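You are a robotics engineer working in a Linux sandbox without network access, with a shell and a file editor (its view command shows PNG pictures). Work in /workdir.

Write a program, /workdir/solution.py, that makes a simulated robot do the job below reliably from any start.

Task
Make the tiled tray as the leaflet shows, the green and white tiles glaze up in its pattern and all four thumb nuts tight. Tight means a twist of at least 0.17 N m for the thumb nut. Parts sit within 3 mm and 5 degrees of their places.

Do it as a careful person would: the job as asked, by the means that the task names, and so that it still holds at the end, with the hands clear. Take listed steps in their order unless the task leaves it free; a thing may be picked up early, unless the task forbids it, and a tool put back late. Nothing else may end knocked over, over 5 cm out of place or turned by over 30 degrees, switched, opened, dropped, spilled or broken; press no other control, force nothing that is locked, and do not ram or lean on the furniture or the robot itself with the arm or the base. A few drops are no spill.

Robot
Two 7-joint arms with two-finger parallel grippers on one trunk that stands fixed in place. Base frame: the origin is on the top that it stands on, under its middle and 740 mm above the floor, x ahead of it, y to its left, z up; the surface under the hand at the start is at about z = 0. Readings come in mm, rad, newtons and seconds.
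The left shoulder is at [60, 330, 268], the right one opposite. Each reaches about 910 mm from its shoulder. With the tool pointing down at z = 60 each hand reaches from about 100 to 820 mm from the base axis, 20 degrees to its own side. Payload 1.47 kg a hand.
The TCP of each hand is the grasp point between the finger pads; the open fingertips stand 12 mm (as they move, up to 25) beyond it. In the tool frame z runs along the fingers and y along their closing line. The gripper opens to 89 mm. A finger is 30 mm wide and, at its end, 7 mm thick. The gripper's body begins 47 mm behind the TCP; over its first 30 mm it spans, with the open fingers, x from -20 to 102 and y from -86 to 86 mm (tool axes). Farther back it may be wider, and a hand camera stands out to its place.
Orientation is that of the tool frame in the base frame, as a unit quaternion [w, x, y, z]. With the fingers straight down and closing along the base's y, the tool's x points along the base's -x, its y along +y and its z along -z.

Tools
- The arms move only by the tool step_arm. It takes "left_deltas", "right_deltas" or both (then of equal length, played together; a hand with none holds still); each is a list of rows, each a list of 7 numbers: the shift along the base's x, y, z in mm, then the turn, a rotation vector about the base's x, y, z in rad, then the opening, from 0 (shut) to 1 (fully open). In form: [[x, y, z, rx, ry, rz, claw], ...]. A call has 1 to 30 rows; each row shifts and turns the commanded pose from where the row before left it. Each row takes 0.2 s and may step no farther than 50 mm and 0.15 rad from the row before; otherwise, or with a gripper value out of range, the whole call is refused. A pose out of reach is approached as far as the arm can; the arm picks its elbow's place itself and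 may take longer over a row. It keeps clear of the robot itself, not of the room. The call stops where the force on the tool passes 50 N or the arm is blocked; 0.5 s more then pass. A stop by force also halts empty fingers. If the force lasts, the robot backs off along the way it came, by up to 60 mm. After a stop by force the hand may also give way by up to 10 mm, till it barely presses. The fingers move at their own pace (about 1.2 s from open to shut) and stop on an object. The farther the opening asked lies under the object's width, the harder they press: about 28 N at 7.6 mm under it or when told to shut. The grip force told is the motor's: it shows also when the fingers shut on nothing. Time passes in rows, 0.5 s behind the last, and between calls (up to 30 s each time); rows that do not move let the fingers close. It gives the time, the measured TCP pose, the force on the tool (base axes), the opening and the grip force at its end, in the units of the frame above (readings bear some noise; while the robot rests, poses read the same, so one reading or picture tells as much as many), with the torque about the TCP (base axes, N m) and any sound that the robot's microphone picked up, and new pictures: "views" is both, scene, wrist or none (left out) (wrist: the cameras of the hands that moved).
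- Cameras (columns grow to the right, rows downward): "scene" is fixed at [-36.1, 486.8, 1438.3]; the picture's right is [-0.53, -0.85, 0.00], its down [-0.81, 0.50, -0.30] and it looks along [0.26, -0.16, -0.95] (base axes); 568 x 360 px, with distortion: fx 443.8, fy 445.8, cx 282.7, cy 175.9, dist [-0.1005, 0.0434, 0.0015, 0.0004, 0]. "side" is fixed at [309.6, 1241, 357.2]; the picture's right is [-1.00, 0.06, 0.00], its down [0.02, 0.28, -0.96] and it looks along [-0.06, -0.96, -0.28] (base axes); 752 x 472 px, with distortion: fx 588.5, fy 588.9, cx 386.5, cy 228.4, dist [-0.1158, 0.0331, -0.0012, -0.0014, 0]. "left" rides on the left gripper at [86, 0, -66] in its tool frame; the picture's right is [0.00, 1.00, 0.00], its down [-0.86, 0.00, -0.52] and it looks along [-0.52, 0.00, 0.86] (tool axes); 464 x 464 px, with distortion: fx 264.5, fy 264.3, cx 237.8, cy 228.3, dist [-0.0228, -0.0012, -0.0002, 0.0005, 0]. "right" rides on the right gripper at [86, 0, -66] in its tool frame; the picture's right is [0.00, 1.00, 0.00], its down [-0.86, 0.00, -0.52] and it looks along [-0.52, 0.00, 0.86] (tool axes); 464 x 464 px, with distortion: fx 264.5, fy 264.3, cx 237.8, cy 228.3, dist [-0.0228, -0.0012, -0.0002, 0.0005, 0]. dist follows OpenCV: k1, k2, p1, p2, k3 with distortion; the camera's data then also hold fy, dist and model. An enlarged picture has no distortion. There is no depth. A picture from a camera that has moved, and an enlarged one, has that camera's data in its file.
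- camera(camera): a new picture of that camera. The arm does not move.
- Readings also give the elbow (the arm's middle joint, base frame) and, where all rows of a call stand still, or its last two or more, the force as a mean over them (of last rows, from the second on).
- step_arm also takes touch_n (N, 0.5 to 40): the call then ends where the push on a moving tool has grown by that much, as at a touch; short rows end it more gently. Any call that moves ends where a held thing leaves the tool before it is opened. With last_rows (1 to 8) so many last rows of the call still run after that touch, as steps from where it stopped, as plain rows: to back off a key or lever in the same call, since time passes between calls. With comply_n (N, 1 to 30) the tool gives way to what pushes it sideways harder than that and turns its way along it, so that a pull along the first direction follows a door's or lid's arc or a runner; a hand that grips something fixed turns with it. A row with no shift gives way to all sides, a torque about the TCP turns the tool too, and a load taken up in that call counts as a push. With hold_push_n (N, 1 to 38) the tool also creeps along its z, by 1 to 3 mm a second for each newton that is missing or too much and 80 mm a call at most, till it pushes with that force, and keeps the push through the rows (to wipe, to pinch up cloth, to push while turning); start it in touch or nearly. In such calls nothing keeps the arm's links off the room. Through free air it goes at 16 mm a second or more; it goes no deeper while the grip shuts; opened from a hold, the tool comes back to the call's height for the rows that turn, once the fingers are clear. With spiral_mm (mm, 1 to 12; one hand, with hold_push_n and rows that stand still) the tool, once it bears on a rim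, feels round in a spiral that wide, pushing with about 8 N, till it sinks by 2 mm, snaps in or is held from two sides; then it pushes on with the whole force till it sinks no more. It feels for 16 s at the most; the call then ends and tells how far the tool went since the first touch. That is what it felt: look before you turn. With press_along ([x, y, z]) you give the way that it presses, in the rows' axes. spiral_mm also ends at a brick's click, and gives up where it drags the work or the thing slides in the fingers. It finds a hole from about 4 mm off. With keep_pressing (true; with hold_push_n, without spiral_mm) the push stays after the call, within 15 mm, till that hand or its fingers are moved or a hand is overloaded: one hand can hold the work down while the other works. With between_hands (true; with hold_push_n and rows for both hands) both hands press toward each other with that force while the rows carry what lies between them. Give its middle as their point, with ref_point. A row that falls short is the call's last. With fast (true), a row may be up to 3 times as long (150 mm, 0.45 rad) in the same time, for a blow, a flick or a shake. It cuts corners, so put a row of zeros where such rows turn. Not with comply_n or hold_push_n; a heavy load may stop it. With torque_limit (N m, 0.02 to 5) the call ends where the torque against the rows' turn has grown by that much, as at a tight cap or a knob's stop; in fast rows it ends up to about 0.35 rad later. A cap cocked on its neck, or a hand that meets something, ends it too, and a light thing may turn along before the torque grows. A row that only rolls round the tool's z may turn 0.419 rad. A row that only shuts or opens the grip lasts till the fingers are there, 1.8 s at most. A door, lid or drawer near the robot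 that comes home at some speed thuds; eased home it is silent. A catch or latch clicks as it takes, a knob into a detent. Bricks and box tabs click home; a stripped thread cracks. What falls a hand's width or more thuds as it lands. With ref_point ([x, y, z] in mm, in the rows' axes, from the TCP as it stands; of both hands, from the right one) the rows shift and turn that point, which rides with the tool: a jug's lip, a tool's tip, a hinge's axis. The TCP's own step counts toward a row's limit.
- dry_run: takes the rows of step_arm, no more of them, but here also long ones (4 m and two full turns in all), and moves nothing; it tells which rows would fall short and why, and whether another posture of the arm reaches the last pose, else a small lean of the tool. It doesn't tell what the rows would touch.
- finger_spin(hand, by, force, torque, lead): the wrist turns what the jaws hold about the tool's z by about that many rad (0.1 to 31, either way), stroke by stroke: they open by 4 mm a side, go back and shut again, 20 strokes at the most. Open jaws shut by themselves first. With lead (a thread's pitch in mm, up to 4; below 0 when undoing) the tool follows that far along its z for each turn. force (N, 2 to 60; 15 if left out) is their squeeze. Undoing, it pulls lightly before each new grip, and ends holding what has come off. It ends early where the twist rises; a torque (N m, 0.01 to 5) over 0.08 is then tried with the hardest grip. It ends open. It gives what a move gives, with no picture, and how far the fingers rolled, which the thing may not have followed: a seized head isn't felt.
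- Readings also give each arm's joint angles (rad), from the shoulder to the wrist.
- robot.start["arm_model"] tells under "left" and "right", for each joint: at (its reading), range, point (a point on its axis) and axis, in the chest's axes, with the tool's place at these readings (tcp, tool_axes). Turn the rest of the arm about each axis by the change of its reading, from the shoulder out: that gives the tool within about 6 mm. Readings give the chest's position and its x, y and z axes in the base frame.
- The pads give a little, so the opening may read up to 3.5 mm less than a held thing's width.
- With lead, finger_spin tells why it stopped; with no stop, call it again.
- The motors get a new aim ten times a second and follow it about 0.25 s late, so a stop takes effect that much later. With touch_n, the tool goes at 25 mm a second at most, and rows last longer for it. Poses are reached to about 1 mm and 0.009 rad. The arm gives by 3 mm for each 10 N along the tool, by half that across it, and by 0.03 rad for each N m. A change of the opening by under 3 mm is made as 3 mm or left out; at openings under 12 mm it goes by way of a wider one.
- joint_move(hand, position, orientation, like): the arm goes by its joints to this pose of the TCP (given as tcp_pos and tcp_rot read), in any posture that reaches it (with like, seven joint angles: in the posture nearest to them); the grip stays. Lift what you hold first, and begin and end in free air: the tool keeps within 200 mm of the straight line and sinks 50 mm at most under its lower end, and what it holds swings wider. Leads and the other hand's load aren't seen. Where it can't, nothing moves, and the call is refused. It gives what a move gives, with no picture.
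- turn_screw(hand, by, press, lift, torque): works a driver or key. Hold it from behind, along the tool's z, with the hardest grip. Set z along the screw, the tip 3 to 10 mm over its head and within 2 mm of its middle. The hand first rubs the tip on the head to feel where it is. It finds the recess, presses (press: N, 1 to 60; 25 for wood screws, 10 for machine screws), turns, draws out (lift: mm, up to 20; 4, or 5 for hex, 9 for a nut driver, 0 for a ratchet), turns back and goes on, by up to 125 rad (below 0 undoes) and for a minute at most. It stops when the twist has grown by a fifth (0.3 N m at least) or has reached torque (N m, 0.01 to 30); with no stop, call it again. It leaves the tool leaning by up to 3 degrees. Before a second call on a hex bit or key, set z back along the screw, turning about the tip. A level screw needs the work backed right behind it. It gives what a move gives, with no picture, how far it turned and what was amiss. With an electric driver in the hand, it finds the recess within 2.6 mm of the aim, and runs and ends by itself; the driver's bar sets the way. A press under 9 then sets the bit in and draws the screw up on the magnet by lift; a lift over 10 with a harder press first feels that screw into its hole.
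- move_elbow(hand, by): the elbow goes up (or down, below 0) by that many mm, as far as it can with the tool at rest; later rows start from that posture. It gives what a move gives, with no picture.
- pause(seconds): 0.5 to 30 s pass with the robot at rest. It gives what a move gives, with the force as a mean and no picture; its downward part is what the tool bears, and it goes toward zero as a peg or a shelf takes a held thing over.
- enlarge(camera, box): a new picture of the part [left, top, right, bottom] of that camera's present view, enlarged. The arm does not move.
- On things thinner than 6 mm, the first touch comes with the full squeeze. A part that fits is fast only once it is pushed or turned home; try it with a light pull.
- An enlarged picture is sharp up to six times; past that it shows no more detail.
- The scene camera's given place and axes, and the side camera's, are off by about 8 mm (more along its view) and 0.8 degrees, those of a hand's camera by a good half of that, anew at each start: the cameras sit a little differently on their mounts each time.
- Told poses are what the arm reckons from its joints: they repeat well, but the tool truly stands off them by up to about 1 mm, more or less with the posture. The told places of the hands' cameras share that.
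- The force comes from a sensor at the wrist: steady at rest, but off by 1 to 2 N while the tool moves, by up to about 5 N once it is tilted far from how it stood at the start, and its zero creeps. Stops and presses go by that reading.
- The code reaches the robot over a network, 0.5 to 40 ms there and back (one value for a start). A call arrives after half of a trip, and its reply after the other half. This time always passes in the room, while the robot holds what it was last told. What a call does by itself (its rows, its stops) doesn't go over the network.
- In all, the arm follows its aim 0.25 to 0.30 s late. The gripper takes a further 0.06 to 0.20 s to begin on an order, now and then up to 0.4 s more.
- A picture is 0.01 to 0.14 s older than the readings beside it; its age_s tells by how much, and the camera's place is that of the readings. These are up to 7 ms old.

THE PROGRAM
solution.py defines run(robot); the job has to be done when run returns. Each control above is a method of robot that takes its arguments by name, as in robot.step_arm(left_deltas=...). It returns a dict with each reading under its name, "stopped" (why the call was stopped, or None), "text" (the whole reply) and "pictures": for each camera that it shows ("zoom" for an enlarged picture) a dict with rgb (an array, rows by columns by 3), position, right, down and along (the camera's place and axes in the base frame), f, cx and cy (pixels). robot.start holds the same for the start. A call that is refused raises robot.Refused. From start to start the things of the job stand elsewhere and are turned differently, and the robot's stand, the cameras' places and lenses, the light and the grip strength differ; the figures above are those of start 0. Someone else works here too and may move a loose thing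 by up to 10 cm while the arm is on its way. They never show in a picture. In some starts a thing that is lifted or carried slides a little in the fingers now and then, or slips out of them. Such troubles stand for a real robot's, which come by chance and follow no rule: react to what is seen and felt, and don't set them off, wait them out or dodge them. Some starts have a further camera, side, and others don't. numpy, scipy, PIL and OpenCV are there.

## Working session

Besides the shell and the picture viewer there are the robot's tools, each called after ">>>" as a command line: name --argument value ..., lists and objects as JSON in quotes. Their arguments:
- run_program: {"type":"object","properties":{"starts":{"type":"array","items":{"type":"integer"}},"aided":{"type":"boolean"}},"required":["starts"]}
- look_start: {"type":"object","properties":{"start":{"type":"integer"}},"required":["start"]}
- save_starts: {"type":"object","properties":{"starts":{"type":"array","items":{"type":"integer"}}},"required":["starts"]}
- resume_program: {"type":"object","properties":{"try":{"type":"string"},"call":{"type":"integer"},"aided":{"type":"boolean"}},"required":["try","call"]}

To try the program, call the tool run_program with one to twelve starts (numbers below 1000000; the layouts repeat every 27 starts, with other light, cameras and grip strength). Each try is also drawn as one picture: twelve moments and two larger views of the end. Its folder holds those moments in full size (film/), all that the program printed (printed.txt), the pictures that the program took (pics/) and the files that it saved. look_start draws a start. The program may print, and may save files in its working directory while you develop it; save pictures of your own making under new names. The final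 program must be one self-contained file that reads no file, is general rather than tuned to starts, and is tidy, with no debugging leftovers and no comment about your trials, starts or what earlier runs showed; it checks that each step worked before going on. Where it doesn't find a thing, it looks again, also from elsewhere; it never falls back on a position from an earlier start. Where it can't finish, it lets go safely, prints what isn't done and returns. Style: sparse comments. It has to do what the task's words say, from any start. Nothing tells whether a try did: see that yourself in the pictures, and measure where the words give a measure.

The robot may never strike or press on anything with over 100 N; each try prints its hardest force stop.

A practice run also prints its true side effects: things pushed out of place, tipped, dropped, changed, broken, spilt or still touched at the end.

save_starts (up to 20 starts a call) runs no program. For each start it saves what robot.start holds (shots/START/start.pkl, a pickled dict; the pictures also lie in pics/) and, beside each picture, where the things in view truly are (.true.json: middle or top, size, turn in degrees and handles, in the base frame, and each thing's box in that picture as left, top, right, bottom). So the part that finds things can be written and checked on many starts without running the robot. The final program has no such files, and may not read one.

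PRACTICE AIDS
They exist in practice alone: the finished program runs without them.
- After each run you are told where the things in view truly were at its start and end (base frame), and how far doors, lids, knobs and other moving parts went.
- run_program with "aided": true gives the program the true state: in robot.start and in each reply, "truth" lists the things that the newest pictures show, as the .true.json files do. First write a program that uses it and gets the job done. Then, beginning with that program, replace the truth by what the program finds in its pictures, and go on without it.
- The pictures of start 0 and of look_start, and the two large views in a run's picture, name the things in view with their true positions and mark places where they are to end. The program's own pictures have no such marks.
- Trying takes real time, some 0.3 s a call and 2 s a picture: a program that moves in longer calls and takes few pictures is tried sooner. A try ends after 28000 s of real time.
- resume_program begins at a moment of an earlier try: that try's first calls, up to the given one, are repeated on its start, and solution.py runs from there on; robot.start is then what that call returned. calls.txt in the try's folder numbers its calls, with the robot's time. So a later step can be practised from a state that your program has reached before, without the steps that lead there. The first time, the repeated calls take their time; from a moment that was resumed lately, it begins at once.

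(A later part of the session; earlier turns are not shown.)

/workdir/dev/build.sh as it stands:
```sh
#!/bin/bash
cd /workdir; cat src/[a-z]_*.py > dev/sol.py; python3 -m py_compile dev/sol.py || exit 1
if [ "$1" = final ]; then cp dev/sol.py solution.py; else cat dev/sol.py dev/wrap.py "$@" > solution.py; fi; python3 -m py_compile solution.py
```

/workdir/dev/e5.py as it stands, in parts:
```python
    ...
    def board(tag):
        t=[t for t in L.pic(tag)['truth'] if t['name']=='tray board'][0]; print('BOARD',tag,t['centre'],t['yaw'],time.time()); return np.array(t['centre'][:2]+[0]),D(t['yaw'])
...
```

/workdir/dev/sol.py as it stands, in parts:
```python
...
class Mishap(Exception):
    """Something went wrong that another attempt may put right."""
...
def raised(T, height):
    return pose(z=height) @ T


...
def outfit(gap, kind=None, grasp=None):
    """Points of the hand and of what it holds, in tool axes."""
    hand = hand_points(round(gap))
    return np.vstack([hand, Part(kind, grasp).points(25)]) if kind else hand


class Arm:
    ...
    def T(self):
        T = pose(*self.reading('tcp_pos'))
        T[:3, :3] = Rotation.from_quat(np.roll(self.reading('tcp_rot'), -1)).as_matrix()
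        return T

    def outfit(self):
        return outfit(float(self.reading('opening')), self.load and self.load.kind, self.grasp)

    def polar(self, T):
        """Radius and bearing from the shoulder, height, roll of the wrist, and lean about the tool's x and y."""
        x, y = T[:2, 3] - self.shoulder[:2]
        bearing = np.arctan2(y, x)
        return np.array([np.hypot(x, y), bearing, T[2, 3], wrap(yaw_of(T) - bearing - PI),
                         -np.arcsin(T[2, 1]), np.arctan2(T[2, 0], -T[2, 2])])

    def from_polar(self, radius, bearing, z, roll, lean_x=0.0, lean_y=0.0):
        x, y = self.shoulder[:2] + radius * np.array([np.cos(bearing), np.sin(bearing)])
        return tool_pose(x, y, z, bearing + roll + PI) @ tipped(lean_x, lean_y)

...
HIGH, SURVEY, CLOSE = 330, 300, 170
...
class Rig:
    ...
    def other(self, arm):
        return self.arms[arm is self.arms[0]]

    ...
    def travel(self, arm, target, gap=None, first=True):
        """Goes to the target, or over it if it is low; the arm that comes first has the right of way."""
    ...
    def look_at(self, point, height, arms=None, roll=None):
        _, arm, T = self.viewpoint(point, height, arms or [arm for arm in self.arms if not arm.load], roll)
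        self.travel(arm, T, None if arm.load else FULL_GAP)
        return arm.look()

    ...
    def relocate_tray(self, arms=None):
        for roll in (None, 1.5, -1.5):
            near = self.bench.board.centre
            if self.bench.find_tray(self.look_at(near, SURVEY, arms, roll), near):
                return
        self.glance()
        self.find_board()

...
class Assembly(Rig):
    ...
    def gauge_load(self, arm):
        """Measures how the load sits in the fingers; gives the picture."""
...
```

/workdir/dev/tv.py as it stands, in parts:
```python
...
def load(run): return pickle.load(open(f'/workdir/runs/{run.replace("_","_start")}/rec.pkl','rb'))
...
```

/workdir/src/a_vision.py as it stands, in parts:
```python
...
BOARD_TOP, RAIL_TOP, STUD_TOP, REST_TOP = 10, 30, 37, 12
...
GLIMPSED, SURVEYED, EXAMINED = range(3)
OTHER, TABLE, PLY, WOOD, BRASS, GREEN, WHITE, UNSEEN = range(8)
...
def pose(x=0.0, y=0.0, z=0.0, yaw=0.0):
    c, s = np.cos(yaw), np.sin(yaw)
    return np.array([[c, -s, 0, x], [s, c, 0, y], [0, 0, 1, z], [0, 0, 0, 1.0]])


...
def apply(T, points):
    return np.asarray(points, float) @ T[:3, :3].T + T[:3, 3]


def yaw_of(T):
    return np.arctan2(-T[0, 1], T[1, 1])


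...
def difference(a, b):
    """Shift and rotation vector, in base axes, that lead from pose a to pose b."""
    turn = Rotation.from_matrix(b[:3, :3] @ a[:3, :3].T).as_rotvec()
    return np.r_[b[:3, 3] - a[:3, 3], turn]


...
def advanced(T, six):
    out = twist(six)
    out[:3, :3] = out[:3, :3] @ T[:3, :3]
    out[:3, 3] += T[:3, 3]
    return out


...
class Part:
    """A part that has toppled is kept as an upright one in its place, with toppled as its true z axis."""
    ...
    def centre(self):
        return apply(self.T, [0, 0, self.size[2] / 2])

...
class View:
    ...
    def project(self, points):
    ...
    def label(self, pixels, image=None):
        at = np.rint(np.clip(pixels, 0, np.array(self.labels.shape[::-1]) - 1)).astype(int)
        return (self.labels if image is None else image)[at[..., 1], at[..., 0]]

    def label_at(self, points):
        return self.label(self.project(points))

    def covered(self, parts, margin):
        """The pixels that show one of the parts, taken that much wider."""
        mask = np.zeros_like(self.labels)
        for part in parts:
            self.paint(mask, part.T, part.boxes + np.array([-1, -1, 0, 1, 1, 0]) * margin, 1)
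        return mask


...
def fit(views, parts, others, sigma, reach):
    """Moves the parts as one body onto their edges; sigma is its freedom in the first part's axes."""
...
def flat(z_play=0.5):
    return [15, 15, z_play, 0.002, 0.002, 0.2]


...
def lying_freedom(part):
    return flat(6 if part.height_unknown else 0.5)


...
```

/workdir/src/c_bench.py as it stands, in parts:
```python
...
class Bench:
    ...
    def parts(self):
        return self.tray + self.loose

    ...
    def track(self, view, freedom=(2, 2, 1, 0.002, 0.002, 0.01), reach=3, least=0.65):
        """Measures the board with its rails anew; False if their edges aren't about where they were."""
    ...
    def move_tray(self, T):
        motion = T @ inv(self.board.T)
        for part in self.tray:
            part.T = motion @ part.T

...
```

```bash
cd /workdir && dev/lg 021_3 238 262; echo; dev/lg 021_19 172 190; echo; dev/lg 021_22 66 83; echo; dev/lg 016_6 84 100
```

```text
238 track -> True ['0.99/0.77/0.11'] b(363.0,155.4,0.0|2.4) err[0. 0.4]0.4
238 put_in S2
238 move_aside wt(162.9,586.0,12.0|166.9) [[R (20.0,0.0,25.1|-0.0)]]
238 pick L wt(162.9,586.0,12.0|166.9) (-10.1,0.0,29.4|-0.0 t25.8) 0 67.00
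238 go L (202.3,576.8,104.4|166.9 t25.8) r285 roll-1.3 rows12 risk 0.02 max 0.03 q35 [0.1 0.1] elb 13
243 touch (171.9,584.2,41.4|167.0 t25.8) 0 -> 0.24 F[-0.1 0.7 -0.6] dev[ 0.8 0.3 -1.6] open67.7
245 set_aside L [[R (20.0,0.0,25.1|-0.0)]] []
246 gauge_load L -> ['1.00/0.56/0.30'] grasp(-2.4,-0.1,-30.3|0.2 t26.1) err[-1.3 0.2 1. ]0.1
246 go L (459.2,-137.4,73.3|-13.2 t26.1) r615 roll-2.5 rows32 risk 0.10 max 0.10 q35 [-0.7 -0.7] elb 50
251 touch (459.2,-137.4,28.3|-13.2 t26.1) 6 -> 3.43 F[ 0.4 1.5 -0.7] dev[-0.3 0.2 -1.4] open48.8
254 pick R wt(469.6,-139.9,0.0|-13.0) (20.0,0.0,25.1|-0.0) 3.14 67.00
254 go R (450.1,-135.4,95.1|167.0) r436 roll-0.7 rows8 risk 0.02 max 4.34 q35 [-0.1 -0.1] elb 23
254 go L (77.8,579.4,330.0|-168.5) r250 roll-1.3 rows29 risk 0.02 max 0.06 q35 [-0.2 -0.5] elb 11
257 unwind -> None [-1.3 -0.8 -0.1 2.4 -0.1 1.5 -1.2] (76.8,579.1,331.3|-168.5 t0.6)
262 touch (451.2,-134.6,25.1|167.3) 0 -> -1.04 F[-0.4 0. -0.1] dev[-0.2 -0.2 -3.1] open67.2

172 unwind -> None [ 0.9 -0.2 0. 2.4 0. 0.9 -0.2] (290.5,-14.6,169.7|-113.3)
173 track -> True ['0.89/0.83/0.10'] b(281.8,-32.3,0.0|-90.8) err[-0.2 1.7]0.2
173 put_in S1
173 move_aside lr(496.3,-169.4,0.0|107.6) [[L (-38.0,0.0,31.4|-0.0)]]
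173 pick R lr(496.3,-169.4,0.0|107.6) (-90.8,0.0,31.4|-0.0 t25.8) 0 26.00
173 go R (533.0,-285.0,94.4|107.6 t25.8) r475 roll-1.4 rows24 risk 1.17 max 1.17 q35 [0. 0.] elb 1
178 touch (523.7,-257.6,31.4|107.3 t25.8) 0 -> 0.40 F[ 0.3 -0.8 0. ] dev[ 0.3 -0.8 -3.8] open25.7
180 set_aside R [[L (-38.0,0.0,31.4|-0.0)]] []
181 gauge_load R -> ['0.29/0.55/1.94', '0.55/0.58/1.68', '0.55/0.58/1.69'] grasp(68.1,0.0,-67.8|-0.0 t25.8) err[ 1.1 -1.8 0.6]-0.1 TILT1
181 go R (468.5,-280.5,76.4|167.0 t25.8) r411 roll-0.3 rows15 risk 1.42 max 1.42 q35 [-0.2 0.6] elb 21
185 INJECT long rail (408.6,-287.6,101.0|155.3 t16.2)
185 MISHAP X
185 free_hands
185 forget lr(332.1,-252.2,54.8|155.3 t9.6)
185 go R (296.6,-18.6,170.0|-137.2) r391 roll-0.2 rows14 risk 0.00 max 0.04 q35 [-0.2 0.2] elb 1
187 track -> False ['0.04/0.83/1.08'] b(281.8,-32.3,0.0|-90.8) err[87.8 39.7]32.2
187 relocate_tray
187 go R (339.4,21.3,300.0|-137.0) r449 roll-0.1 rows4 risk 0.00 max 0.00 q35 [0.1 0. ] elb 6
189 track [0.20] -> True ['0.97/0.84/0.49'] b(192.0,-74.1,0.0|-122.7) err[-2. -2.1]0.3
189 go R (404.3,-224.1,300.0|-159.6) r360 roll0.1 rows7 risk 0.00 max 0.00 q35 [0.1 0. ] elb 3

68 touch (243.8,-418.9,30.6|95.6 t14.3) 0 -> -0.41 F[-0.1 -0.1 -0.2] dev[ 0.3 -0.5 -3.6] open36.3
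70 set_aside R [[L (-38.0,0.0,31.4|-0.0)]] []
71 gauge_load R -> ['0.37/0.63/0.18', '0.37/0.63/0.18', '0.55/0.64/0.18'] grasp(37.2,0.0,-41.1|0.0 t14.3) err[ 0.3 -0.8 -0.7]-0.6
71 go R (92.0,110.8,75.6|155.4 t14.3) r442 roll-1.9 rows24 risk 0.20 max 0.20 q35 [-0.2 0.1] elb 40
76 INJECT long rail (91.8,110.1,90.1|155.2 t14.0)
76 MISHAP X
76 free_hands
76 forget lr(50.0,129.3,59.2|155.2 t0.4)
76 go L (289.0,-96.2,170.0|113.0) r484 roll-0.1 rows11 risk 0.00 max 0.00 q35 [-0. -0.] elb 2
76 go R (150.7,-563.0,330.0|36.8) r250 roll-1.3 rows24 risk 0.02 max 0.52 q35 [0.7 0.3] elb 21
79 unwind -> None [-1.2 -0.8 0. 2.4 0. 1.5 1.3] (150.5,-562.6,330.1|36.9 t0.4)
81 track -> False ['0.00/1.00/2.00'] b(281.1,-77.6,0.0|-68.3) err[-16.9 -59.6]1.7
81 relocate_tray
81 go L (311.9,-150.0,300.0|113.0) r542 roll-0.1 rows4 risk 0.03 max 0.03 q35 [ 0.4 -0.1] elb 13
83 track [0.20] -> True ['1.00/1.00/0.35'] b(296.1,-16.8,0.0|-70.0) err[-1.9 1.2]0.0
83 go L (122.9,99.9,300.0|158.0) r239 roll0.9 rows8 risk 0.01 max 0.01 q35 [ 0.4 -0.1] elb 22

87 touch (225.6,-254.7,30.6|88.8 t14.3) 0 -> -0.18 F[-0.2 0.3 0.4] dev[ 0.1 -0.3 1. ] open36.1
89 set_aside L [[L (-38.0,0.0,31.4|-0.0)]] []
90 gauge_load L -> ['0.94/0.42/2.62'] grasp(-71.4,-0.8,-49.7|-0.1 t14.6) err[ 0.3 -0.3 -0. ]-0.2
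90 go L (530.7,331.6,75.2|89.0 t14.6) r471 roll-1.6 rows26 risk 0.20 max 0.20 q35 [ 0.6 -0.4] elb 75
94 touch (530.7,331.6,30.2|89.0 t14.6) 6 -> 5.78 F[-0.4 0.1 0.9] dev[ 0.7 -2.2 -1.2] open17.9
96 pick L lr(530.4,247.7,6.6|88.8) (-38.0,0.0,31.4|-0.0) 3.14 36.00
96 go L (531.2,285.7,108.0|-91.2) r473 roll1.6 rows25 risk 0.03 max 0.39 q35 [0.2 0.3] elb 7
98 - gone lr(530.4,247.7,6.6|-91.2) err[ 0.4 -0.3 6.6]-0.2
98 + new lr(528.8,248.0,0.3|88.8) err[-1.2 0. 0.3]-0.2
98 MISHAP the long rail is no longer where it was
98 free_hands
98 go L (331.3,20.5,170.0|-136.1) r412 roll1.6 rows9 risk 0.03 max 0.53 q35 [-0.1 0. ] elb 6
100 track -> False ['0.03/0.82/0.86'] b(316.7,6.5,0.0|-1.7) err[-25.3 -38.5]-19.7
100 relocate_tray
100 go L (373.8,60.7,300.0|-136.5) r414 roll1.5 rows4 risk 0.02 max 0.02 q35 [0.3 0. ] elb 9
```

```bash
cd /workdir && cat > dev/t19.py <<'E'
import pickle,sys,numpy as np
np.set_printoptions(precision=1,suppress=True,linewidth=200)
s,rec,_=pickle.load(open('/workdir/runs/%s/rec.pkl'%sys.argv[1].replace('_','_start'),'rb'))
for i in range(int(sys.argv[2]),int(sys.argv[3])+1):
    n,k,r=rec[i-1]
    if isinstance(r,str): print(i,n,r[:100]); continue
    h='left' if 'left_deltas' in k or k.get('hand')=='left' or k.get('camera')=='left' else 'right'
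    rows=k.get(h+'_deltas',[])
    print(i,n,h,len(rows),'t',r.get('clock'),r.get(h+'_tcp_pos'),'F',r.get(h+'_contact_force'),'q',r.get(h+'_joint angles'),'el',r.get(h+'_elbow'),r.get('sound') or '',(r.get('stopped') or '')[:40])
    if n=='camera':
        print('    ',[(t['name'],np.array(t['centre']),t['yaw']) for t in r.get('truth') or [] if 'board' in t['name']])
E
python3 dev/t19.py 021_3 238 259; echo; python3 dev/t19.py 021_22 70 74; echo;  python3 dev/t19.py 016_6 89 94; ls runs/021_start3 runs/021_start3/film
```

```text
238 camera left 0 t None None F None q None el None  
     [('tray board', array([363., 155.,  19.]), -178.0)]
239 step_arm left 12 t 440.9 [202.3, 576.4, 105.0] F [0.0, 0.7, -0.8] q [-0.168, -0.283, -0.62, 2.663, -0.611, 1.075, -0.578] el [15.0, 353.0, 561.0]  
240 camera left 0 t None None F None q None el None  
     [('tray board', array([363., 155.,  19.]), -178.0)]
241 step_arm left 2 t 442.4 [171.5, 584.9, 75.5] F [0.4, 0.7, -0.6] q [-0.223, -0.239, -0.682, 2.733, -0.696, 0.953, -0.59] el [23.9, 355.9, 562.0]  
242 step_arm left 1 t 443.2 [172.2, 583.7, 63.1] F [0.0, 0.7, -0.9] q [-0.22, -0.192, -0.691, 2.744, -0.698, 0.897, -0.578] el [36.9, 359.0, 563.0]  
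243 step_arm left 6 t 445.0 [172.7, 584.5, 41.6] F [-0.1, 0.7, -0.6] q [-0.215, -0.089, -0.709, 2.749, -0.686, 0.789, -0.572] el [66.0, 366.0, 563.0]  
244 step_arm left 1 t 446.3 [172.7, 584.5, 41.6] F [0.1, 0.7, -0.6] q [-0.216, -0.089, -0.709, 2.749, -0.686, 0.789, -0.572] el [66.0, 366.0, 563.0]  
245 step_arm left 3 t 447.7 [172.3, 584.4, 75.3] F [0.3, 0.6, -2.0] q [-0.173, -0.251, -0.733, 2.733, -0.712, 0.962, -0.574] el [19.0, 358.9, 562.1]  
246 camera left 0 t None None F None q None el None  
     [('tray board', array([363., 155.,  19.]), -178.0)]
247 step_arm left 30 t 457.1 [420.8, -92.2, 74.0] F [-0.5, 1.6, -2.2] q [1.143, 0.384, -0.241, 2.122, -0.428, 0.422, -1.95] el [137.0, 192.0, 520.1]  
248 step_arm left 2 t 458.1 [459.2, -138.0, 73.2] F [0.5, 1.3, -2.5] q [1.124, 0.52, -0.237, 1.951, -0.485, 0.37, -2.007] el [153.0, 164.0, 496.9]  
249 step_arm left 3 t 459.2 [459.0, -137.1, 44.5] F [0.1, 1.3, -2.0] q [1.129, 0.583, -0.253, 1.951, -0.511, 0.309, -1.965] el [158.9, 150.9, 484.8]  
250 step_arm left 15 t 461.9 [459.0, -137.3, 31.9] F [0.6, 1.4, -0.8] q [1.131, 0.614, -0.258, 1.943, -0.52, 0.288, -1.95] el [161.9, 145.0, 477.9]  stopped in row 11 (left hand): the force
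251 step_arm left 7 t 463.1 [458.9, -137.2, 31.7] F [0.4, 1.5, -0.7] q [1.131, 0.614, -0.257, 1.943, -0.522, 0.288, -1.948] el [161.9, 145.0, 477.9]  stopped in row 3 (left hand): the force 
252 step_arm left 3 t 464.6 [458.9, -137.2, 31.7] F [0.4, 1.3, -1.0] q [1.131, 0.614, -0.257, 1.943, -0.522, 0.288, -1.948] el [161.9, 145.0, 477.9]  
253 step_arm left 5 t 466.2 [450.8, -134.3, 49.7] F [0.2, 1.1, -1.3] q [1.14, 0.553, -0.253, 1.979, -0.527, 0.316, -1.948] el [154.0, 156.1, 490.1]  
254 step_arm left 3 t 467.4 [450.8, -134.2, 81.3] F [0.5, 1.2, -1.3] q [1.119, 0.482, -0.223, 1.981, -0.51, 0.386, -1.988] el [150.0, 172.0, 504.2]  
255 step_arm left 29 t 477.0 [77.9, 579.4, 330.0] F [-0.1, 0.7, -1.0] q [-0.295, -1.133, -0.609, 2.339, -0.564, 1.819, -0.534] el [-185.1, 286.9, 430.9]  
256 step_arm left 1 t 478.6 [77.1, 578.9, 331.3] F [-0.1, 0.6, -1.1] q [-0.297, -1.134, -0.606, 2.335, -0.562, 1.824, -0.538] el [-185.0, 285.9, 430.9]  
257 joint_move left 0 t 480.5 [76.8, 579.1, 331.3] F [0.3, 0.7, -1.1] q [-1.321, -0.792, -0.11, 2.389, -0.087, 1.546, -1.194] el [11.9, 165.0, 511.0]  
258 step_arm right 8 t 483.6 [449.9, -137.2, 94.7] F [-0.6, 0.2, -0.1] q [0.264, 0.098, 0.195, 2.349, -0.028, 0.698, 0.705] el [134.0, -299.2, 554.9]  
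259 camera right 0 t None None F None q None el None  
     [('tray board', array([378., 110.,  19.]), -166.0)]

70 step_arm right 3 t 124.1 [243.6, -418.9, 77.2] F [-0.2, 0.3, -1.0] q [-0.435, -0.583, -0.229, 3.018, 0.084, 0.855, 0.801] el [-53.2, -291.1, 541.1]  
71 camera right 0 t None None F None q None el None  
     [('tray board', array([281., -78.,  19.]), -69.0)]
72 step_arm right 24 t 131.0 [92.5, 110.7, 73.9] F [-0.3, 0.0, -0.6] q [0.696, 0.182, 0.724, 2.407, 0.239, 0.541, 1.639] el [107.7, -245.1, 549.0]  
73 step_arm right 1 t 131.8 [91.6, 110.3, 65.3] F [-0.1, -0.1, -0.9] q [0.707, 0.208, 0.714, 2.414, 0.218, 0.511, 1.649] el [113.0, -239.9, 547.0]  
74 step_arm right 1 t 133.0 [91.6, 110.3, 65.2] F [-0.3, -0.1, -0.5] q [0.707, 0.208, 0.714, 2.414, 0.218, 0.511, 1.649] el [113.0, -239.9, 547.0]  

89 step_arm left 3 t 153.0 [226.4, -254.7, 75.3] F [0.1, 0.0, -0.3] q [0.744, 0.595, 0.574, 1.88, -0.41, 0.543, -0.059] el [188.9, 173.1, 485.9]  
90 camera left 0 t None None F None q None el None  
     [('tray board', array([316.,   8.,  19.]), 179.0)]
91 step_arm left 26 t 159.6 [529.7, 331.1, 75.5] F [-0.6, 0.1, -0.5] q [-0.216, 0.255, 0.131, 2.211, 0.333, 0.728, -1.929] el [183.0, 350.0, 539.0]  
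92 step_arm left 2 t 160.6 [531.3, 332.1, 46.4] F [-0.1, 0.1, -0.4] q [-0.262, 0.333, 0.178, 2.201, 0.316, 0.672, -1.937] el [201.9, 358.1, 528.1]  
93 step_arm left 15 t 162.8 [531.0, 329.1, 36.9] F [-0.6, -0.2, 1.0] q [-0.257, 0.354, 0.18, 2.204, 0.319, 0.646, -1.939] el [207.9, 359.0, 525.1]  stopped in row 9 (left hand): the force 
94 step_arm left 8 t 164.0 [531.4, 329.4, 36.7] F [-0.4, 0.1, 0.9] q [-0.257, 0.356, 0.18, 2.203, 0.319, 0.646, -1.937] el [207.9, 359.0, 525.1]  stopped in row 3 (left hand): the force 
runs/021_start3:
calls.txt
film
film.png
out.txt
pics
printed.txt
rec.pkl
solution.py
states.pkl

runs/021_start3/film:
00_0s.png
01_39s.png
02_94s.png
03_166s.png
04_276s.png
05_441s.png
06_711s.png
07_886s.png
08_1096s.png
09_1360s.png
10_1677s.png
11_2028s.png
```

```bash
cd /workdir && dev/lg 017_22 662 692; echo; dev/lg 017_19 155 175
```

```text
662 go R (495.0,-398.5,152.5|-66.6) r440 roll2.1 rows20 risk 0.05 max 0.05 q35 [ 0.3 -0. ] elb 5
664 rummage [view] short rail -> [0.85550326 sr(507.9,-419.8,-4.0|46.4)] 
664 RECOG 0.94 sr(508.2,-418.4,0.8|47.3 t1.7) [ 0.7 -0.7 -0. ] err[-0.6 0.4 1.8]0.3 TILT90
664 examine -> True clutter 0
664 go R (269.8,-66.8,170.0|-43.9) r337 roll1.5 rows13 risk 0.02 max 0.99 q35 [ 0.1 -0. ] elb 0
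667 unwind -> None [ 0.9 -0.4 0. 2.6 0. 0.9 -1.5] (268.8,-67.5,169.8|-44.2 t0.3)
668 track -> True ['0.99/0.58/0.10'] b(284.3,-80.9,0.0|-67.3) err[0.3 0.1]-0.3
668 put_in S8
668 move_aside sr(508.2,-418.4,0.8|47.3 t1.7) [[L (-14.0,0.0,36.4|-0.0)]]
668 pick R sr(508.2,-418.4,0.8|47.3 t1.7) (0.0,0.0,36.4|-0.0) 3.14 36.00
668 go R (510.6,-420.4,107.2|-132.7 t1.7) r459 roll1.0 rows14 risk 0.01 max 0.54 q35 [0. 0.] elb 1
673 touch (509.0,-419.1,37.2|-132.7 t1.7) 0 -> 0.08 F[0.3 0.1 0.5] dev[ 0.2 -0.2 3.7] open35.6
675 set_aside R [[L (-14.0,0.0,36.4|-0.0)]] []
675 go R (449.1,164.6,73.9|-102.5 t57.3) r629 roll0.4 rows28 risk 0.09 max 1.16 q35 [-0.4 0.1] elb 24
680 touch (449.1,164.6,28.9|-102.5 t57.3) 6 -> 12.43 F[-0.3 0. 0. ] dev[ 1. 0.5 -6.2] open20.0
683 examine sr(470.9,160.6,12.4|-102.8)
683 go L (412.0,135.5,164.9|23.0) r402 roll-2.2 rows27 risk 0.05 max 0.05 q35 [-0.1 -0. ] elb 19
685 unwind -> None [ 1.9 0.8 -0.9 1.8 -0.6 0.8 0.3] (434.6,168.1,169.8|-103.2 t57.5)
685 go R (3.3,-573.5,330.0|100.5) r250 roll0.4 rows29 risk 0.00 max 0.02 q35 [-0.9 -0.6] elb 111
688 unwind -> None [-1. -0.9 -0.5 2.4 -0.4 1.6 0.1] (3.7,-573.7,329.3|100.6)
690 go L (488.8,160.7,164.9|-179.5) r461 roll0.4 rows23 risk 0.83 max 0.83 q35 [0.2 0. ] elb 8
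692 go L (470.8,178.5,164.9|-89.4) r438 roll1.9 rows15 risk 0.04 max 0.04 q35 [ 0.5 -0. ] elb 7

155 touch (235.6,-337.9,31.4|90.0 t25.8) 0 -> 0.10 F[-0.5 0.7 0.9] dev[-0. -0.3 0.8] open36.0
157 set_aside L [[L (-38.0,0.0,31.4|-0.0)]] []
158 gauge_load L -> ['0.88/0.53/0.75', '0.88/0.52/0.75', '0.88/0.52/0.75'] grasp(4.4,-1.5,-32.9|-0.0 t24.7) err[ 1. 2.2 -0.2]0.2
159 KEY left hand  row 3 (row 3: the arm would meet the other arm; short by 0.0 mm and 0.105 rad)
159 MISHAP the left hand did not get to its aim
159 free_hands
159 set_aside L
160 gauge_load L -> ['0.91/0.51/0.76'] grasp(4.2,-1.6,-32.2|-0.1 t25.0) err[1.5 2.3 0.8]0.2 TILT8
160 go L (532.1,300.3,76.0|-85.9 t25.0) r473 roll1.7 rows40 risk 0.07 max 1.03 q35 [ 0.4 -0.7] elb 62
166 touch (532.1,300.3,31.0|-85.9 t25.0) 6 -> 3.41 F[ 2.2 -0.5 0.5] dev[0.3 0.1 0. ] open18.2
169 go L (294.0,-24.7,170.0|-130.9) r425 roll1.8 rows12 risk 0.03 max 0.50 q35 [ 0.3 -0.6] elb 30
172 unwind -> None [ 1. -0.1 0. 2.3 0. 0.9 1.8] (294.2,-24.1,170.4|-130.8)
173 track -> False ['0.00/0.81/2.00'] b(280.7,-40.0,0.0|-92.8) err[-65.3 -80. ]-5.8
173 relocate_tray
173 go L (332.2,19.6,300.0|-130.8) r413 roll1.7 rows4 risk 0.03 max 0.03 q35 [0. 0.] elb 1
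175 track [0.20] -> True ['0.87/0.77/0.25'] b(345.6,41.8,0.0|-87.4) err[-0.4 1.8]-0.4
175 go R (331.5,56.3,170.0|-45.8) r472 roll1.4 rows21 risk 0.02 max 0.02 q35 [0.1 0. ] elb 8
175 go L (385.0,430.6,330.0|-88.3) r340 roll1.3 rows11 risk 0.02 max 0.03 q35 [-0. -0.] elb 3
```

```bash
cd /workdir && cat > /tmp/e1.py <<'E'
import sys; sys.path.insert(0,'/workdir/dev'); from ed import Ed
Ed('a').r('''    @property
    def height_unknown(self):
        return self.is_tile and self.trust != EXAMINED

''','').d('lying_freedom','''
def fit_lying(view, part, others):
    """Fits a part in the plane that it lies in; a tile's rounded edges make its size a poor guide to its height."""
    before, height = part.T, part.centre[2]
    result = fit([view], [part], others, flat(6 if part.is_tile else 0.5), 6)
    ray = part.centre - view.eye
    part.T = pose(*ray * (height - part.centre[2]) / ray[2]) @ part.T
    part.T = advanced(before, difference(before, part.T) * [1, 1, 0, 0, 0, 1])
    return result
''').r("result = fit([view], [part], known, lying_freedom(part), 6)","result = fit_lying(view, part, known)").w()
Ed('c').r("result = fit([view], [trial], others, lying_freedom(part), 6)","result = fit_lying(view, trial, others)").r(
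"part.T = advanced(part.T, difference(part.T, trial.T) * [1, 1, part.height_unknown, 0, 0, 1])","part.T = trial.T").r(
"if result.support < least or result.spread > 3:","if result.support < least or result.spread > 3 or result.share < reach / 30:").r(
'''        labels = view.label_at(grid)
        image = np.isin''','''        labels = view.label(view.project(grid), np.where(view.covered(view.loads, 2), UNSEEN, view.labels))
        image = np.isin''').w()
Ed('a').r("self.tool, self.load = None, None","self.tool, self.loads = None, []").r(
"[*parts, *others, *([v.load] if v.load else [])], r)\n                 for v in views for p in parts]","[*parts, *others, *v.loads], r) for v in views for p in parts]").w()
Ed('b').r("self.table, view.tool, view.load = view.table, view.told @ inv(self.mount), self.load","self.table, view.tool = view.table, view.told @ inv(self.mount)").r(
"            self.load.T = view.tool @ self.grasp\n","            self.load.T, view.loads = view.tool @ self.grasp, [self.load]\n").w()
Ed('d').d('lifted','''
    def lifted(self, arm, T):
        """The pose, raised so that the fingers and their load, which may droop, pass over all parts."""
        skyline, points = max([STUD_TOP] + [p.top for p in self.bench.parts]), arm.outfit()
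        lowest = (apply(T, points)[:, 2] - 0.05 * norm(points, axis=1)).min()
        return raised(T, max(skyline + 19 - lowest, 0))
''').r("np.r_[radius, bearing, z, roll, 0, 0]","np.r_[radius, bearing, z, roll, middle[4:]]").r(
'''            parks = [other.from_polar(radius, outward * bearing, HIGH, roll)
''','''            z, *lean = other.polar(other.T)[[2, 4, 5]] if other.load else [HIGH]
            parks = [other.from_polar(radius, outward * bearing, z, roll, *lean)
''').r("def relocate_tray(self, arms=None):","def relocate_tray(self):").r("self.look_at(near, SURVEY, arms, roll), near)","self.look_at(near, SURVEY, roll=roll), near)").w()
Ed('e').r('''            self.relocate_tray([arm])
            self.travel(arm, self.bench.board.T @ beside @ inv(arm.grasp))
            self.bench.track(self.gauge_load(arm), least=0.5)
''','''            self.relocate_tray()
            self.travel(arm, self.bench.board.T @ beside @ inv(arm.grasp))
            if not self.bench.track(self.gauge_load(arm), (3, 3, 1, 0.002, 0.002, 0.015), least=0.5):
                raise Mishap('the tray is not where it was last seen')
''').w()
E
python3 /tmp/e1.py && dev/build.sh && grep -h "track" runs/021*/out.txt runs/017*/out.txt | grep -o "track.*-> [A-Za-z]* \['[0-9./]*'" | awk '{print $2,$3,$4,$5,$6}' | sed "s/\['//; s/'//" | awk '{n=split($NF,a,"/"); k=($2=="->"?"near":"wide") " " $(NF-1); c[k]++; if(a[2]<0.4) low[k]++; if (a[1]<0.75) ls[k]++} END{for(k in c) print k,c[k],"lowshare",low[k]+0,"lowsupport",ls[k]+0}'; grep -h "track" runs/021*/out.txt | grep False | cut -c1-150
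```

```text
near False 19 lowshare 4 lowsupport 19
wide False 1 lowshare 1 lowsupport 1
near True 839 lowshare 157 lowsupport 6
wide True 35 lowshare 2 lowsupport 1
 145  258   track view -> False ['0.00/1.00/2.00'] b(275.6,70.0,0.0|-90.3) err[ -9.4 -60. ]1.7
 931 1597   track view -> False ['0.63/0.13/0.56'] b(285.8,73.0,0.0|-94.0) err[-1.2  0. ]0.0
 163  278   track view -> False ['0.01/0.79/1.40'] b(290.9,74.5,0.0|-0.1) err[-30.1 -29.5]-0.1
 204  340   track view -> False ['0.40/0.77/0.42'] b(291.1,74.6,0.0|0.8) err[-10.9  -7.4]-1.2
  57  109   track view -> False ['0.03/0.99/0.57'] b(270.4,-41.6,0.0|-89.2) err[-12.6  -8.6]1.8
 187  356  track view -> False ['0.04/0.83/1.08'] b(281.8,-32.3,0.0|-90.8) err[87.8 39.7]32.2
  81  148  track view -> False ['0.00/1.00/2.00'] b(281.1,-77.6,0.0|-68.3) err[-16.9 -59.6]1.7
 184  354  track view -> False ['0.08/0.82/0.89'] b(269.2,-71.4,0.0|-68.8) err[-23.8 -11.4]9.2
 266  494   track view -> False ['0.11/0.32/0.81'] b(363.0,155.4,0.0|2.4) err[-15.   45.4]-11.6
 269  498    track view [0.20] -> False ['0.60/0.29/1.03'] b(348.0,115.4,0.0|-75.6) err[-30.    5.4]-89.6
 273  505   track view -> False ['0.15/0.32/1.91'] b(351.9,112.9,0.0|-75.8) err[-26.1   2.9]-89.8
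 283  520   track view -> False ['0.16/0.68/0.88'] b(351.9,112.9,0.0|-75.8) err[-26.1   2.9]-89.8
 344  626   track view -> False ['0.12/0.74/2.00'] b(319.0,110.4,0.0|-166.6) err[-59.    0.4]-0.6
  61  108   track view -> False ['0.00/0.98/1.88'] b(257.1,7.5,0.0|-1.8) err[-20.9   0.5]0.2
```

```bash
cd /workdir && cat > /tmp/e2.py <<'E'
import sys; sys.path.insert(0,'/workdir/dev'); from ed import Ed
Ed('c').d('track','''
    def track(self, view, play=2, support=0.65, share=0):
        """Measures the board with its rails anew; False if too little of their edges is about where it was."""
        frame = [p for p in self.tray if p.material in (PLY, WOOD)]
        trial, freedom = [Part(p.kind, p.T) for p in frame], play * np.array([1, 1, 0.5, 0.001, 0.001, 0.005])
        result = fit([view], trial, [p for p in self.parts if p not in frame], freedom, play + 1)
        if result.support < support or result.spread > 3 or result.share < share:
            return False
        self.move_tray(pose(*trial[0].T[:2, 3], 0, yaw_of(trial[0].T)))
        return True
''').r("self.track(view, (20, 20, 10, 0.02, 0.02, 0.2), 12, 0.6)","self.track(view, 20, 0.6, 0.4)").w()
Ed('e').r("(3, 3, 1, 0.002, 0.002, 0.015), least=0.5)","3, 0.5)").w()
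E
python3 /tmp/e2.py && dev/build.sh; grep "track.*False" runs/021*/out.txt | cut -c1-45; grep -h "track.*0.20.*True" runs/021*/out.txt runs/017*/out.txt | awk -F/ '$2<0.6' | cut -c1-150
```

```text
runs/021_start10/out.txt: 145  258   track vi
runs/021_start10/out.txt: 931 1597   track vi
runs/021_start12/out.txt: 163  278   track vi
runs/021_start12/out.txt: 204  340   track vi
runs/021_start19/out.txt:  57  109   track vi
runs/021_start19/out.txt: 187  356  track vie
runs/021_start22/out.txt:  81  148  track vie
runs/021_start22/out.txt: 184  354  track vie
runs/021_start3/out.txt: 266  494   track vie
runs/021_start3/out.txt: 269  498    track vi
runs/021_start3/out.txt: 273  505   track vie
runs/021_start3/out.txt: 283  520   track vie
runs/021_start3/out.txt: 344  626   track vie
runs/021_start6/out.txt:  61  108   track vie
 933 1600    track view [0.20] -> True ['0.89/0.38/0.28'] b(286.8,73.1,0.0|-94.0) err[-0.2  0.1]-0.0
 271  500    track view [0.20] -> True ['0.61/0.29/2.36'] b(351.9,112.9,0.0|-75.8) err[-26.1   2.9]-89.8
```

```bash
cd /workdir && dev/lg 021_10 130 147; echo; dev/lg 021_12 150 165; echo; dev/lg 021_12 192 206; echo; dev/lg 021_3 330 346; echo; dev/lg 021_6 48 63; dev/lg 021_10 926 935
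```

```text
131 drag b(275.6,250.0,0.0|-90.3) (275.6,70.0,0.0|-90.3)
131 go R (275.6,250.0,81.5|-90.3) r619 roll0.4 rows11 risk 0.03 max 0.03 q35 [-0.7 -0.1] elb 18
131 go L (340.6,521.9,330.0|178.2) r340 roll-0.6 rows10 risk 0.00 max 0.00 q35 [-0. -0.] elb 12
134 unwind -> None [-0.6 -0.5 -0. 2.2 -0. 1.4 -0.6] (340.2,521.7,329.7|178.1)
137 touch (275.6,250.0,22.4|-90.3) 4 -> -0.41 F[ 0.2 -0.5 0.9] dev[0.6 0.2 1.9] open88.7
143 go R (275.8,90.2,170.0|-90.5) r472 roll0.5 rows3 risk 0.00 max 0.00 q35 [-0.4 0.1] elb 24
145 track -> False ['0.00/1.00/2.00'] b(275.6,70.0,0.0|-90.3) err[ -9.4 -60. ]1.7
145 relocate_tray
145 go R (276.3,148.7,300.0|-90.5) r525 roll0.4 rows4 risk 0.02 max 0.02 q35 [-0.4 0. ] elb 9
147 track [0.20] -> True ['1.00/1.00/0.23'] b(284.7,130.6,0.0|-92.0) err[-0.3 0.6]0.0
147 go R (266.1,138.6,170.0|-23.1) r512 roll1.6 rows9 risk 0.03 max 0.03 q35 [-0.5 0.1] elb 17

151 touch (316.0,-200.6,31.2|-160.9 t0.9) 6 -> 2.01 F[ 0.1 -0.1 -0.5] dev[0.5 0.5 7. ] open18.0
154 drag b(320.9,104.5,0.0|-0.1) (290.9,74.5,0.0|-0.1)
154 go R (320.9,104.5,81.8|-90.1) r507 roll0.5 rows9 risk 0.00 max 0.00 q35 [-0.4 -0.3] elb 43
157 touch (320.9,104.5,22.4|-90.1) 4 -> -0.01 F[-0.1 -0.4 0.4] dev[ 0.3 -0.1 4.2] open88.9
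161 go R (290.9,94.7,170.0|-89.9) r483 roll0.5 rows3 risk 0.00 max 0.00 q35 [-0.2 0.1] elb 11
163 track -> False ['0.01/0.79/1.40'] b(290.9,74.5,0.0|-0.1) err[-30.1 -29.5]-0.1
163 relocate_tray
163 go R (290.8,153.2,300.0|-89.9) r536 roll0.4 rows4 risk 0.03 max 0.03 q35 [-0.1 0. ] elb 5
163 go L (215.4,525.7,330.0|-78.6) r250 roll0.9 rows5 risk 0.01 max 0.01 q35 [-0. -0.] elb 5

194 unwind -> None [ 0.7 -0.3 0. 2.5 0. 0.9 0.3] (339.3,96.8,169.6|158.6)
195 track -> True ['0.99/0.76/0.09'] b(321.1,104.6,0.0|0.8) err[0.1 0.6]-0.2
195 drag b(321.1,104.6,0.0|0.8) (291.1,74.6,0.0|0.8)
195 go L (321.1,104.6,69.3|-179.2) r345 roll0.7 rows3 risk 0.01 max 0.01 q35 [0. 0.] elb 3
198 touch (321.1,104.6,22.4|-179.2) 4 -> 0.19 F[-0.1 0.3 0.8] dev[-0.5 -0.5 0.3] open88.9
202 go L (311.3,74.9,170.0|-179.2) r358 roll0.8 rows3 risk 0.01 max 0.01 q35 [0.2 0. ] elb 5
204 track -> False ['0.40/0.77/0.42'] b(291.1,74.6,0.0|0.8) err[-10.9 -7.4]-1.2
204 relocate_tray
204 go L (369.8,75.7,300.0|-179.2) r401 roll0.7 rows4 risk 0.00 max 0.01 q35 [0.1 0.1] elb 13
206 track [0.20] -> True ['0.96/0.79/0.23'] b(301.3,82.2,0.0|2.7) err[-0.7 0.2]0.7
206 go L (315.4,96.6,170.0|-134.3) r346 roll1.5 rows6 risk 0.02 max 0.02 q35 [0.1 0. ] elb 7

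332 touch (289.8,489.5,36.0|86.0) 6 -> 0.23 F[ 0.2 0.8 -0.7] dev[ 0.7 0.9 -4.5] open18.0
335 drag b(379.0,110.4,0.0|-166.6) (319.0,110.4,0.0|-166.6)
335 go R (379.0,110.4,69.3|-76.6) r544 roll0.9 rows12 risk 0.01 max 0.27 q35 [-0.2 -0.1] elb 51
338 touch (379.0,110.4,22.4|-76.6) 4 -> 0.49 F[-0.5 -0.2 0.1] dev[ 0.9 0.1 -2.5] open88.8
342 go R (314.4,130.1,170.0|-76.7) r526 roll0.7 rows3 risk 0.01 max 0.01 q35 [ 0.1 -0.1] elb 10
344 track -> False ['0.12/0.74/2.00'] b(319.0,110.4,0.0|-166.6) err[-59. 0.4]-0.6
344 relocate_tray
344 go R (273.0,174.2,300.0|-54.2) r547 roll1.0 rows4 risk 0.04 max 0.04 q35 [ 0.1 -0. ] elb 9
344 go L (215.5,525.8,330.0|157.1) r250 roll-1.3 rows9 risk 0.02 max 0.05 q35 [-0.7 -0.4] elb 80

48 + new wt(249.7,358.2,9.5|153.7) err[-2.3 -1.8 -3. ]-0.3
48 + new gt(407.7,370.5,9.1|175.9) err[-0.3 -0.5 -3.4]-0.1
48 + new gt(211.3,282.4,6.5|154.0) err[-4.7 -3.6 -6. ]0.0
48 go R (280.9,-479.9,300.0|140.7) r267 roll-0.1 rows6 risk 0.00 max 0.00 q35 [0. 0.] elb 11
50 + new lr(224.2,-338.0,-0.0|88.3) err[ 0.2 -1. -0. ]-0.7
50 drag b(317.1,7.5,0.0|-1.8) (257.1,7.5,0.0|-1.8)
50 go L (317.1,7.5,69.3|88.2) r413 roll-0.7 rows14 risk 0.00 max 0.02 q35 [0.1 0.1] elb 31
53 touch (317.1,7.5,22.4|88.2) 4 -> -0.31 F[-0.2 0.7 1.1] dev[-0.8 -1.5 -7.5] open88.8
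57 go L (256.5,-12.7,170.0|88.1) r395 roll-0.6 rows3 risk 0.00 max 0.00 q35 [0.7 0. ] elb 1
60 unwind -> None [ 1. -0.2 0. 2.4 0. 0.9 -0.6] (257.3,-13.0,170.0|88.1 t0.5)
61 track -> False ['0.00/0.98/1.88'] b(257.1,7.5,0.0|-1.8) err[-20.9 0.5]0.2
61 relocate_tray
61 go L (254.5,-71.2,300.0|88.1) r446 roll-0.5 rows4 risk 0.00 max 0.00 q35 [0. 0.] elb 2
63 track [0.20] -> True ['0.99/1.00/0.29'] b(276.8,8.2,0.0|-2.3) err[-1.2 1.2]-0.3
63 go L (291.5,22.0,170.0|-136.9) r385 roll1.7 rows17 risk 0.03 max 0.03 q35 [0.1 0. ] elb 3
927 touch (388.2,-146.6,31.4|-138.4) 0 -> 0.54 F[ 1.1 -2. 1.1] dev[ 0.3 -0.1 -0.3] open40.0
929 go R (347.2,-18.7,76.4|-124.0) r424 roll0.2 rows5 risk 0.01 max 0.01 q35 [-0.2 -0. ] elb 2
931 gauge_load R -> ['0.53/0.57/1.53', '0.53/0.57/1.55', '0.53/0.57/1.55'] grasp(-0.0,0.0,-31.4|0.0) err[0.1 0.5 0.4] TILT179
931 track -> False ['0.63/0.13/0.56'] b(285.8,73.0,0.0|-94.0) err[-1.2 0. ]0.0
931 relocate_tray [R]
931 go R (301.2,150.2,300.0|-101.3) r537 roll0.3 rows10 risk 0.03 max 0.03 q35 [-0. -0.] elb 1
933 track [0.20] -> True ['0.89/0.38/0.28'] b(286.8,73.1,0.0|-94.0) err[-0.2 0.1]-0.0
933 go R (348.2,-18.7,76.4|-124.0) r424 roll0.2 rows10 risk 0.01 max 0.01 q35 [ 0.1 -0. ] elb 3
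935 gauge_load R -> ['0.56/0.57/1.54', '0.56/0.57/1.55', '0.56/0.57/1.55'] grasp(0.0,0.0,-31.4|0.0) err[0.2 0.9 0.7] TILT179
935 track -> True ['0.62/0.12/0.82'] b(287.7,73.6,0.0|-93.6) err[0.7 0.6]0.4
```

```bash
cd /workdir && python3 dev/t19.py 021_12 157 160 | cut -c1-90; python3 dev/t19.py 021_12 198 201 | cut -c1-90;  python3 dev/t19.py 021_3 338 341 | cut -c1-90; python3 dev/t19.py 021_10 137 141 | cut -c1-90; python3 dev/t19.py 021_6 53 56 | cut -c1-90; grep -A3 "drag b" runs/0{11,13,15,16,17,21}*/out.txt | grep -c "drag b"; for f in runs/0{11,13,15,16,17,21}*/out.txt; do awk -v f=$f '/drag b/{d=$0; w=1} w&&/track/{print substr(f,6,11), d, $NF, $(NF-1), $(NF-2); w=0}' $f; done | sed 's/  */ /g' | cut -c1-150
```

```text
157 step_arm right 14 t 270.1 [321.2, 104.4, 22.4] F [-0.1, -0.4, 0.4] q [1.18, 0.454, -0.
158 step_arm right 1 t 270.9 [322.0, 104.8, 21.8] F [-0.7, -4.2, 9.9] q [1.18, 0.456, -0.1
159 step_arm right 15 t 274.4 [293.0, 78.2, 22.0] F [2.5, 2.9, 6.3] q [1.206, 0.36, -0.15,
160 step_arm right 3 t 275.7 [290.4, 74.1, 65.2] F [-0.1, -0.1, -0.3] q [1.208, 0.246, -0.
198 step_arm left 14 t 332.7 [320.6, 104.1, 22.6] F [-0.1, 0.3, 0.8] q [0.597, 0.058, 0.11
199 step_arm left 1 t 333.5 [321.0, 103.0, 22.0] F [-3.8, 1.7, 12.3] q [0.599, 0.059, 0.11
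200 step_arm left 15 t 337.0 [294.0, 73.8, 21.8] F [3.6, 3.0, 8.3] q [0.665, 0.066, 0.162,
201 step_arm left 3 t 338.2 [290.5, 74.5, 64.9] F [0.0, 0.1, 0.1] q [0.665, -0.094, 0.176,
338 step_arm right 14 t 616.2 [379.9, 110.5, 22.9] F [-0.5, -0.2, 0.1] q [0.881, 0.545, 0.
339 step_arm right 1 t 616.9 [380.0, 110.6, 22.7] F [-2.2, -3.5, 8.9] q [0.88, 0.545, 0.06
340 step_arm right 21 t 621.7 [322.3, 110.9, 22.3] F [2.7, -1.1, 5.6] q [0.955, 0.463, 0.0
341 step_arm right 3 t 622.9 [317.9, 109.7, 64.5] F [-0.6, -0.3, -0.8] q [0.939, 0.367, 0.
137 step_arm right 16 t 239.8 [276.2, 250.2, 22.0] F [0.2, -0.5, 0.9] q [1.454, 0.784, -0.
138 step_arm right 1 t 240.5 [276.4, 250.5, 21.7] F [-1.3, -4.7, 8.9] q [1.45, 0.785, -0.2
139 step_arm right 30 t 247.1 [276.2, 164.7, 21.7] F [0.2, 3.0, 5.6] q [1.452, 0.555, -0.3
140 step_arm right 30 t 253.7 [276.9, 74.6, 21.6] F [1.0, 3.9, 6.7] q [1.459, 0.356, -0.36
141 step_arm right 1 t 254.5 [276.7, 71.3, 21.4] F [0.8, 3.7, 7.1] q [1.459, 0.349, -0.367
53 step_arm left 15 t 97.0 [316.3, 6.0, 22.1] F [-0.2, 0.7, 1.1] q [0.319, 0.269, 0.552, 2
54 step_arm left 1 t 97.8 [316.6, 5.5, 21.3] F [-2.8, 4.2, 13.2] q [0.312, 0.274, 0.557, 2
55 step_arm left 21 t 102.5 [259.3, 4.0, 20.8] F [4.1, -0.8, 7.0] q [0.38, 0.188, 0.606, 2
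56 step_arm left 4 t 103.8 [255.7, 6.0, 65.7] F [0.0, 0.3, 0.3] q [0.326, 0.009, 0.702, 2.
35
013_start1/ 68 122 drag b(400.9,310.4,0.0|-77.8) [-30 -90] -38.6]3.2 err[-17.1 b(370.9,220.4,0.0|-77.8)
013_start4/ 94 155 drag b(284.8,186.3,0.0|-76.3) [90 0] 4.3]0.7 err[15.8 b(374.8,186.3,0.0|-76.3)
015_start1/ 45 84 drag b(401.0,310.1,0.0|-77.8) (371.0,310.1,0.0|-77.8) 0.2]-0.5 err[0.1 b(376.1,310.2,0.0|-77.5)
015_start10 90 168 drag b(275.1,249.8,0.0|-90.1) (335.1,189.8,0.0|-90.1) -19.2]-2.1 17.1 err[
015_start2/ 51 92 drag b(334.0,306.0,0.0|41.3) (334.0,246.0,0.0|41.3) -1.5]-0.7 err[-2.2 b(333.8,247.5,0.0|39.3)
015_start25 71 124 drag b(296.4,253.0,0.0|7.1) (326.4,133.0,0.0|7.1) 0.3]0.1 err[-0.7 b(326.3,135.3,0.0|4.1)
015_start4/ 78 146 drag b(284.8,186.5,0.0|-76.1) (284.8,96.5,0.0|-76.1) -89.5]-0.1 -0.2 err[
015_start4/ 115 213 drag b(285.4,185.9,0.0|-76.4) (285.4,95.9,0.0|-76.4) -90.1]-0.4 0.4 err[
015_start4/ 151 277 drag b(285.0,186.2,0.0|-76.0) (285.0,96.2,0.0|-76.0) -0.1]-0.6 err[-0.1 b(287.9,105.9,0.0|-79.6)
016_start16 81 125 drag b(226.4,143.0,0.0|-3.9) (286.4,83.0,0.0|-3.9) ]0.1 -16. 15.4
016_start19 44 77 drag b(330.4,-11.3,0.0|-89.1) (270.4,-41.3,0.0|-89.1) -9.3]0.9 err[-12.6 b(270.4,-41.3,0.0|-89.1)
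016_start20 55 86 drag b(349.3,174.6,0.0|-93.2) (319.3,114.6,0.0|-93.2) -24.4]-0.2 err[-14.7 b(319.3,114.6,0.0|-93.2)
016_start20 92 143 drag b(333.5,138.5,0.0|-92.9) (303.5,108.5,0.0|-92.9) -20.5]2.1 err[-20.5 b(303.5,108.5,0.0|-92.9)
016_start22 54 96 drag b(333.6,-53.2,0.0|-67.8) (273.6,-83.2,0.0|-67.8) -3.2]0.2 err[-11.4 b(273.6,-83.2,0.0|-67.8)
017_start19 44 79 drag b(330.3,-11.4,0.0|-89.0) (270.3,-41.4,0.0|-89.0) -2.4]4.0 err[-11.7 b(270.3,-41.4,0.0|-89.0)
017_start19 202 384 drag b(346.1,40.7,0.0|-87.3) (256.1,-49.3,0.0|-87.3) -10.3]-2.3 err[-11.9 b(256.1,-49.3,0.0|-87.3)
017_start20 42 63 drag b(349.3,174.7,0.0|86.5) (319.3,144.7,0.0|86.5) 0.6]0.1 err[0.2 b(327.2,147.6,0.0|84.1)
017_start20 82 130 drag b(327.7,147.7,0.0|84.1) (297.7,117.7,0.0|84.1) -0.4]-0.3 0.1 err[
017_start22 54 93 drag b(333.6,-53.0,0.0|-67.5) (273.6,-83.0,0.0|-67.5) ]-0.5 -2. err[-11.4
017_start3/ 87 150 drag b(363.4,329.1,0.0|5.8) (363.4,269.1,0.0|5.8) 0.8]-0.3 err[0.3 b(365.3,272.8,0.0|3.7)
017_start6/ 44 77 drag b(316.9,7.5,0.0|-1.8) (256.9,7.5,0.0|-1.8) 0.7]0.3 err[-0. b(262.0,5.7,0.0|-2.7)
017_start7/ 46 79 drag b(314.1,263.6,0.0|0.4) (374.1,233.6,0.0|0.4) -1.2]0.1 err[-0.2 b(369.8,230.8,0.0|-4.9)
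021_start10 131 227 drag b(275.6,250.0,0.0|-90.3) (275.6,70.0,0.0|-90.3) ]1.7 -60. -9.4
021_start10 180 314 drag b(284.3,129.8,0.0|-92.1) (284.3,69.8,0.0|-92.1) 0.3]-0.0 err[0.2 b(287.2,72.3,0.0|-94.0)
021_start12 154 263 drag b(320.9,104.5,0.0|-0.1) (290.9,74.5,0.0|-0.1) -29.5]-0.1 err[-30.1 b(290.9,74.5,0.0|-0.1)
021_start12 195 327 drag b(321.1,104.6,0.0|0.8) (291.1,74.6,0.0|0.8) -7.4]-1.2 err[-10.9 b(291.1,74.6,0.0|0.8)
021_start19 46 86 drag b(330.4,-11.6,0.0|-89.2) (270.4,-41.6,0.0|-89.2) -8.6]1.8 err[-12.6 b(270.4,-41.6,0.0|-89.2)
021_start19 214 409 drag b(192.6,-71.5,0.0|-122.5) (252.6,-41.5,0.0|-122.5) 0.7]-0.1 err[0.6 b(249.6,-41.3,0.0|-124.1)
021_start20 90 156 drag b(349.0,174.0,0.0|86.6) (319.0,114.0,0.0|86.6) 0.1]0.3 err[-0.2 b(323.8,118.1,0.0|83.3)
021_start22 54 92 drag b(333.4,-53.1,0.0|-67.4) (273.4,-83.1,0.0|-67.4) 0.4]0.7 err[0.1 b(281.1,-77.6,0.0|-68.3)
021_start22 95 175 drag b(297.5,-18.2,0.0|-69.9) (267.5,-78.2,0.0|-69.9) -0.6]0.3 err[-0.3 b(270.7,-70.6,0.0|-68.7)
021_start3/ 134 246 drag b(363.4,329.0,0.0|5.5) (363.4,149.0,0.0|5.5) 0.7]0.2 err[-0.2 b(362.8,155.7,0.0|2.2)
021_start3/ 335 609 drag b(379.0,110.4,0.0|-166.6) (319.0,110.4,0.0|-166.6) 0.4]-0.6 err[-59. b(319.0,110.4,0.0|-166.6)
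021_start6/ 50 84 drag b(317.1,7.5,0.0|-1.8) (257.1,7.5,0.0|-1.8) 0.5]0.2 err[-20.9 b(257.1,7.5,0.0|-1.8)
021_start7/ 48 78 drag b(314.1,263.8,0.0|0.1) (404.1,233.8,0.0|0.1) -1.7]-0.0 err[-0.3 b(396.7,235.3,0.0|-0.0)
```

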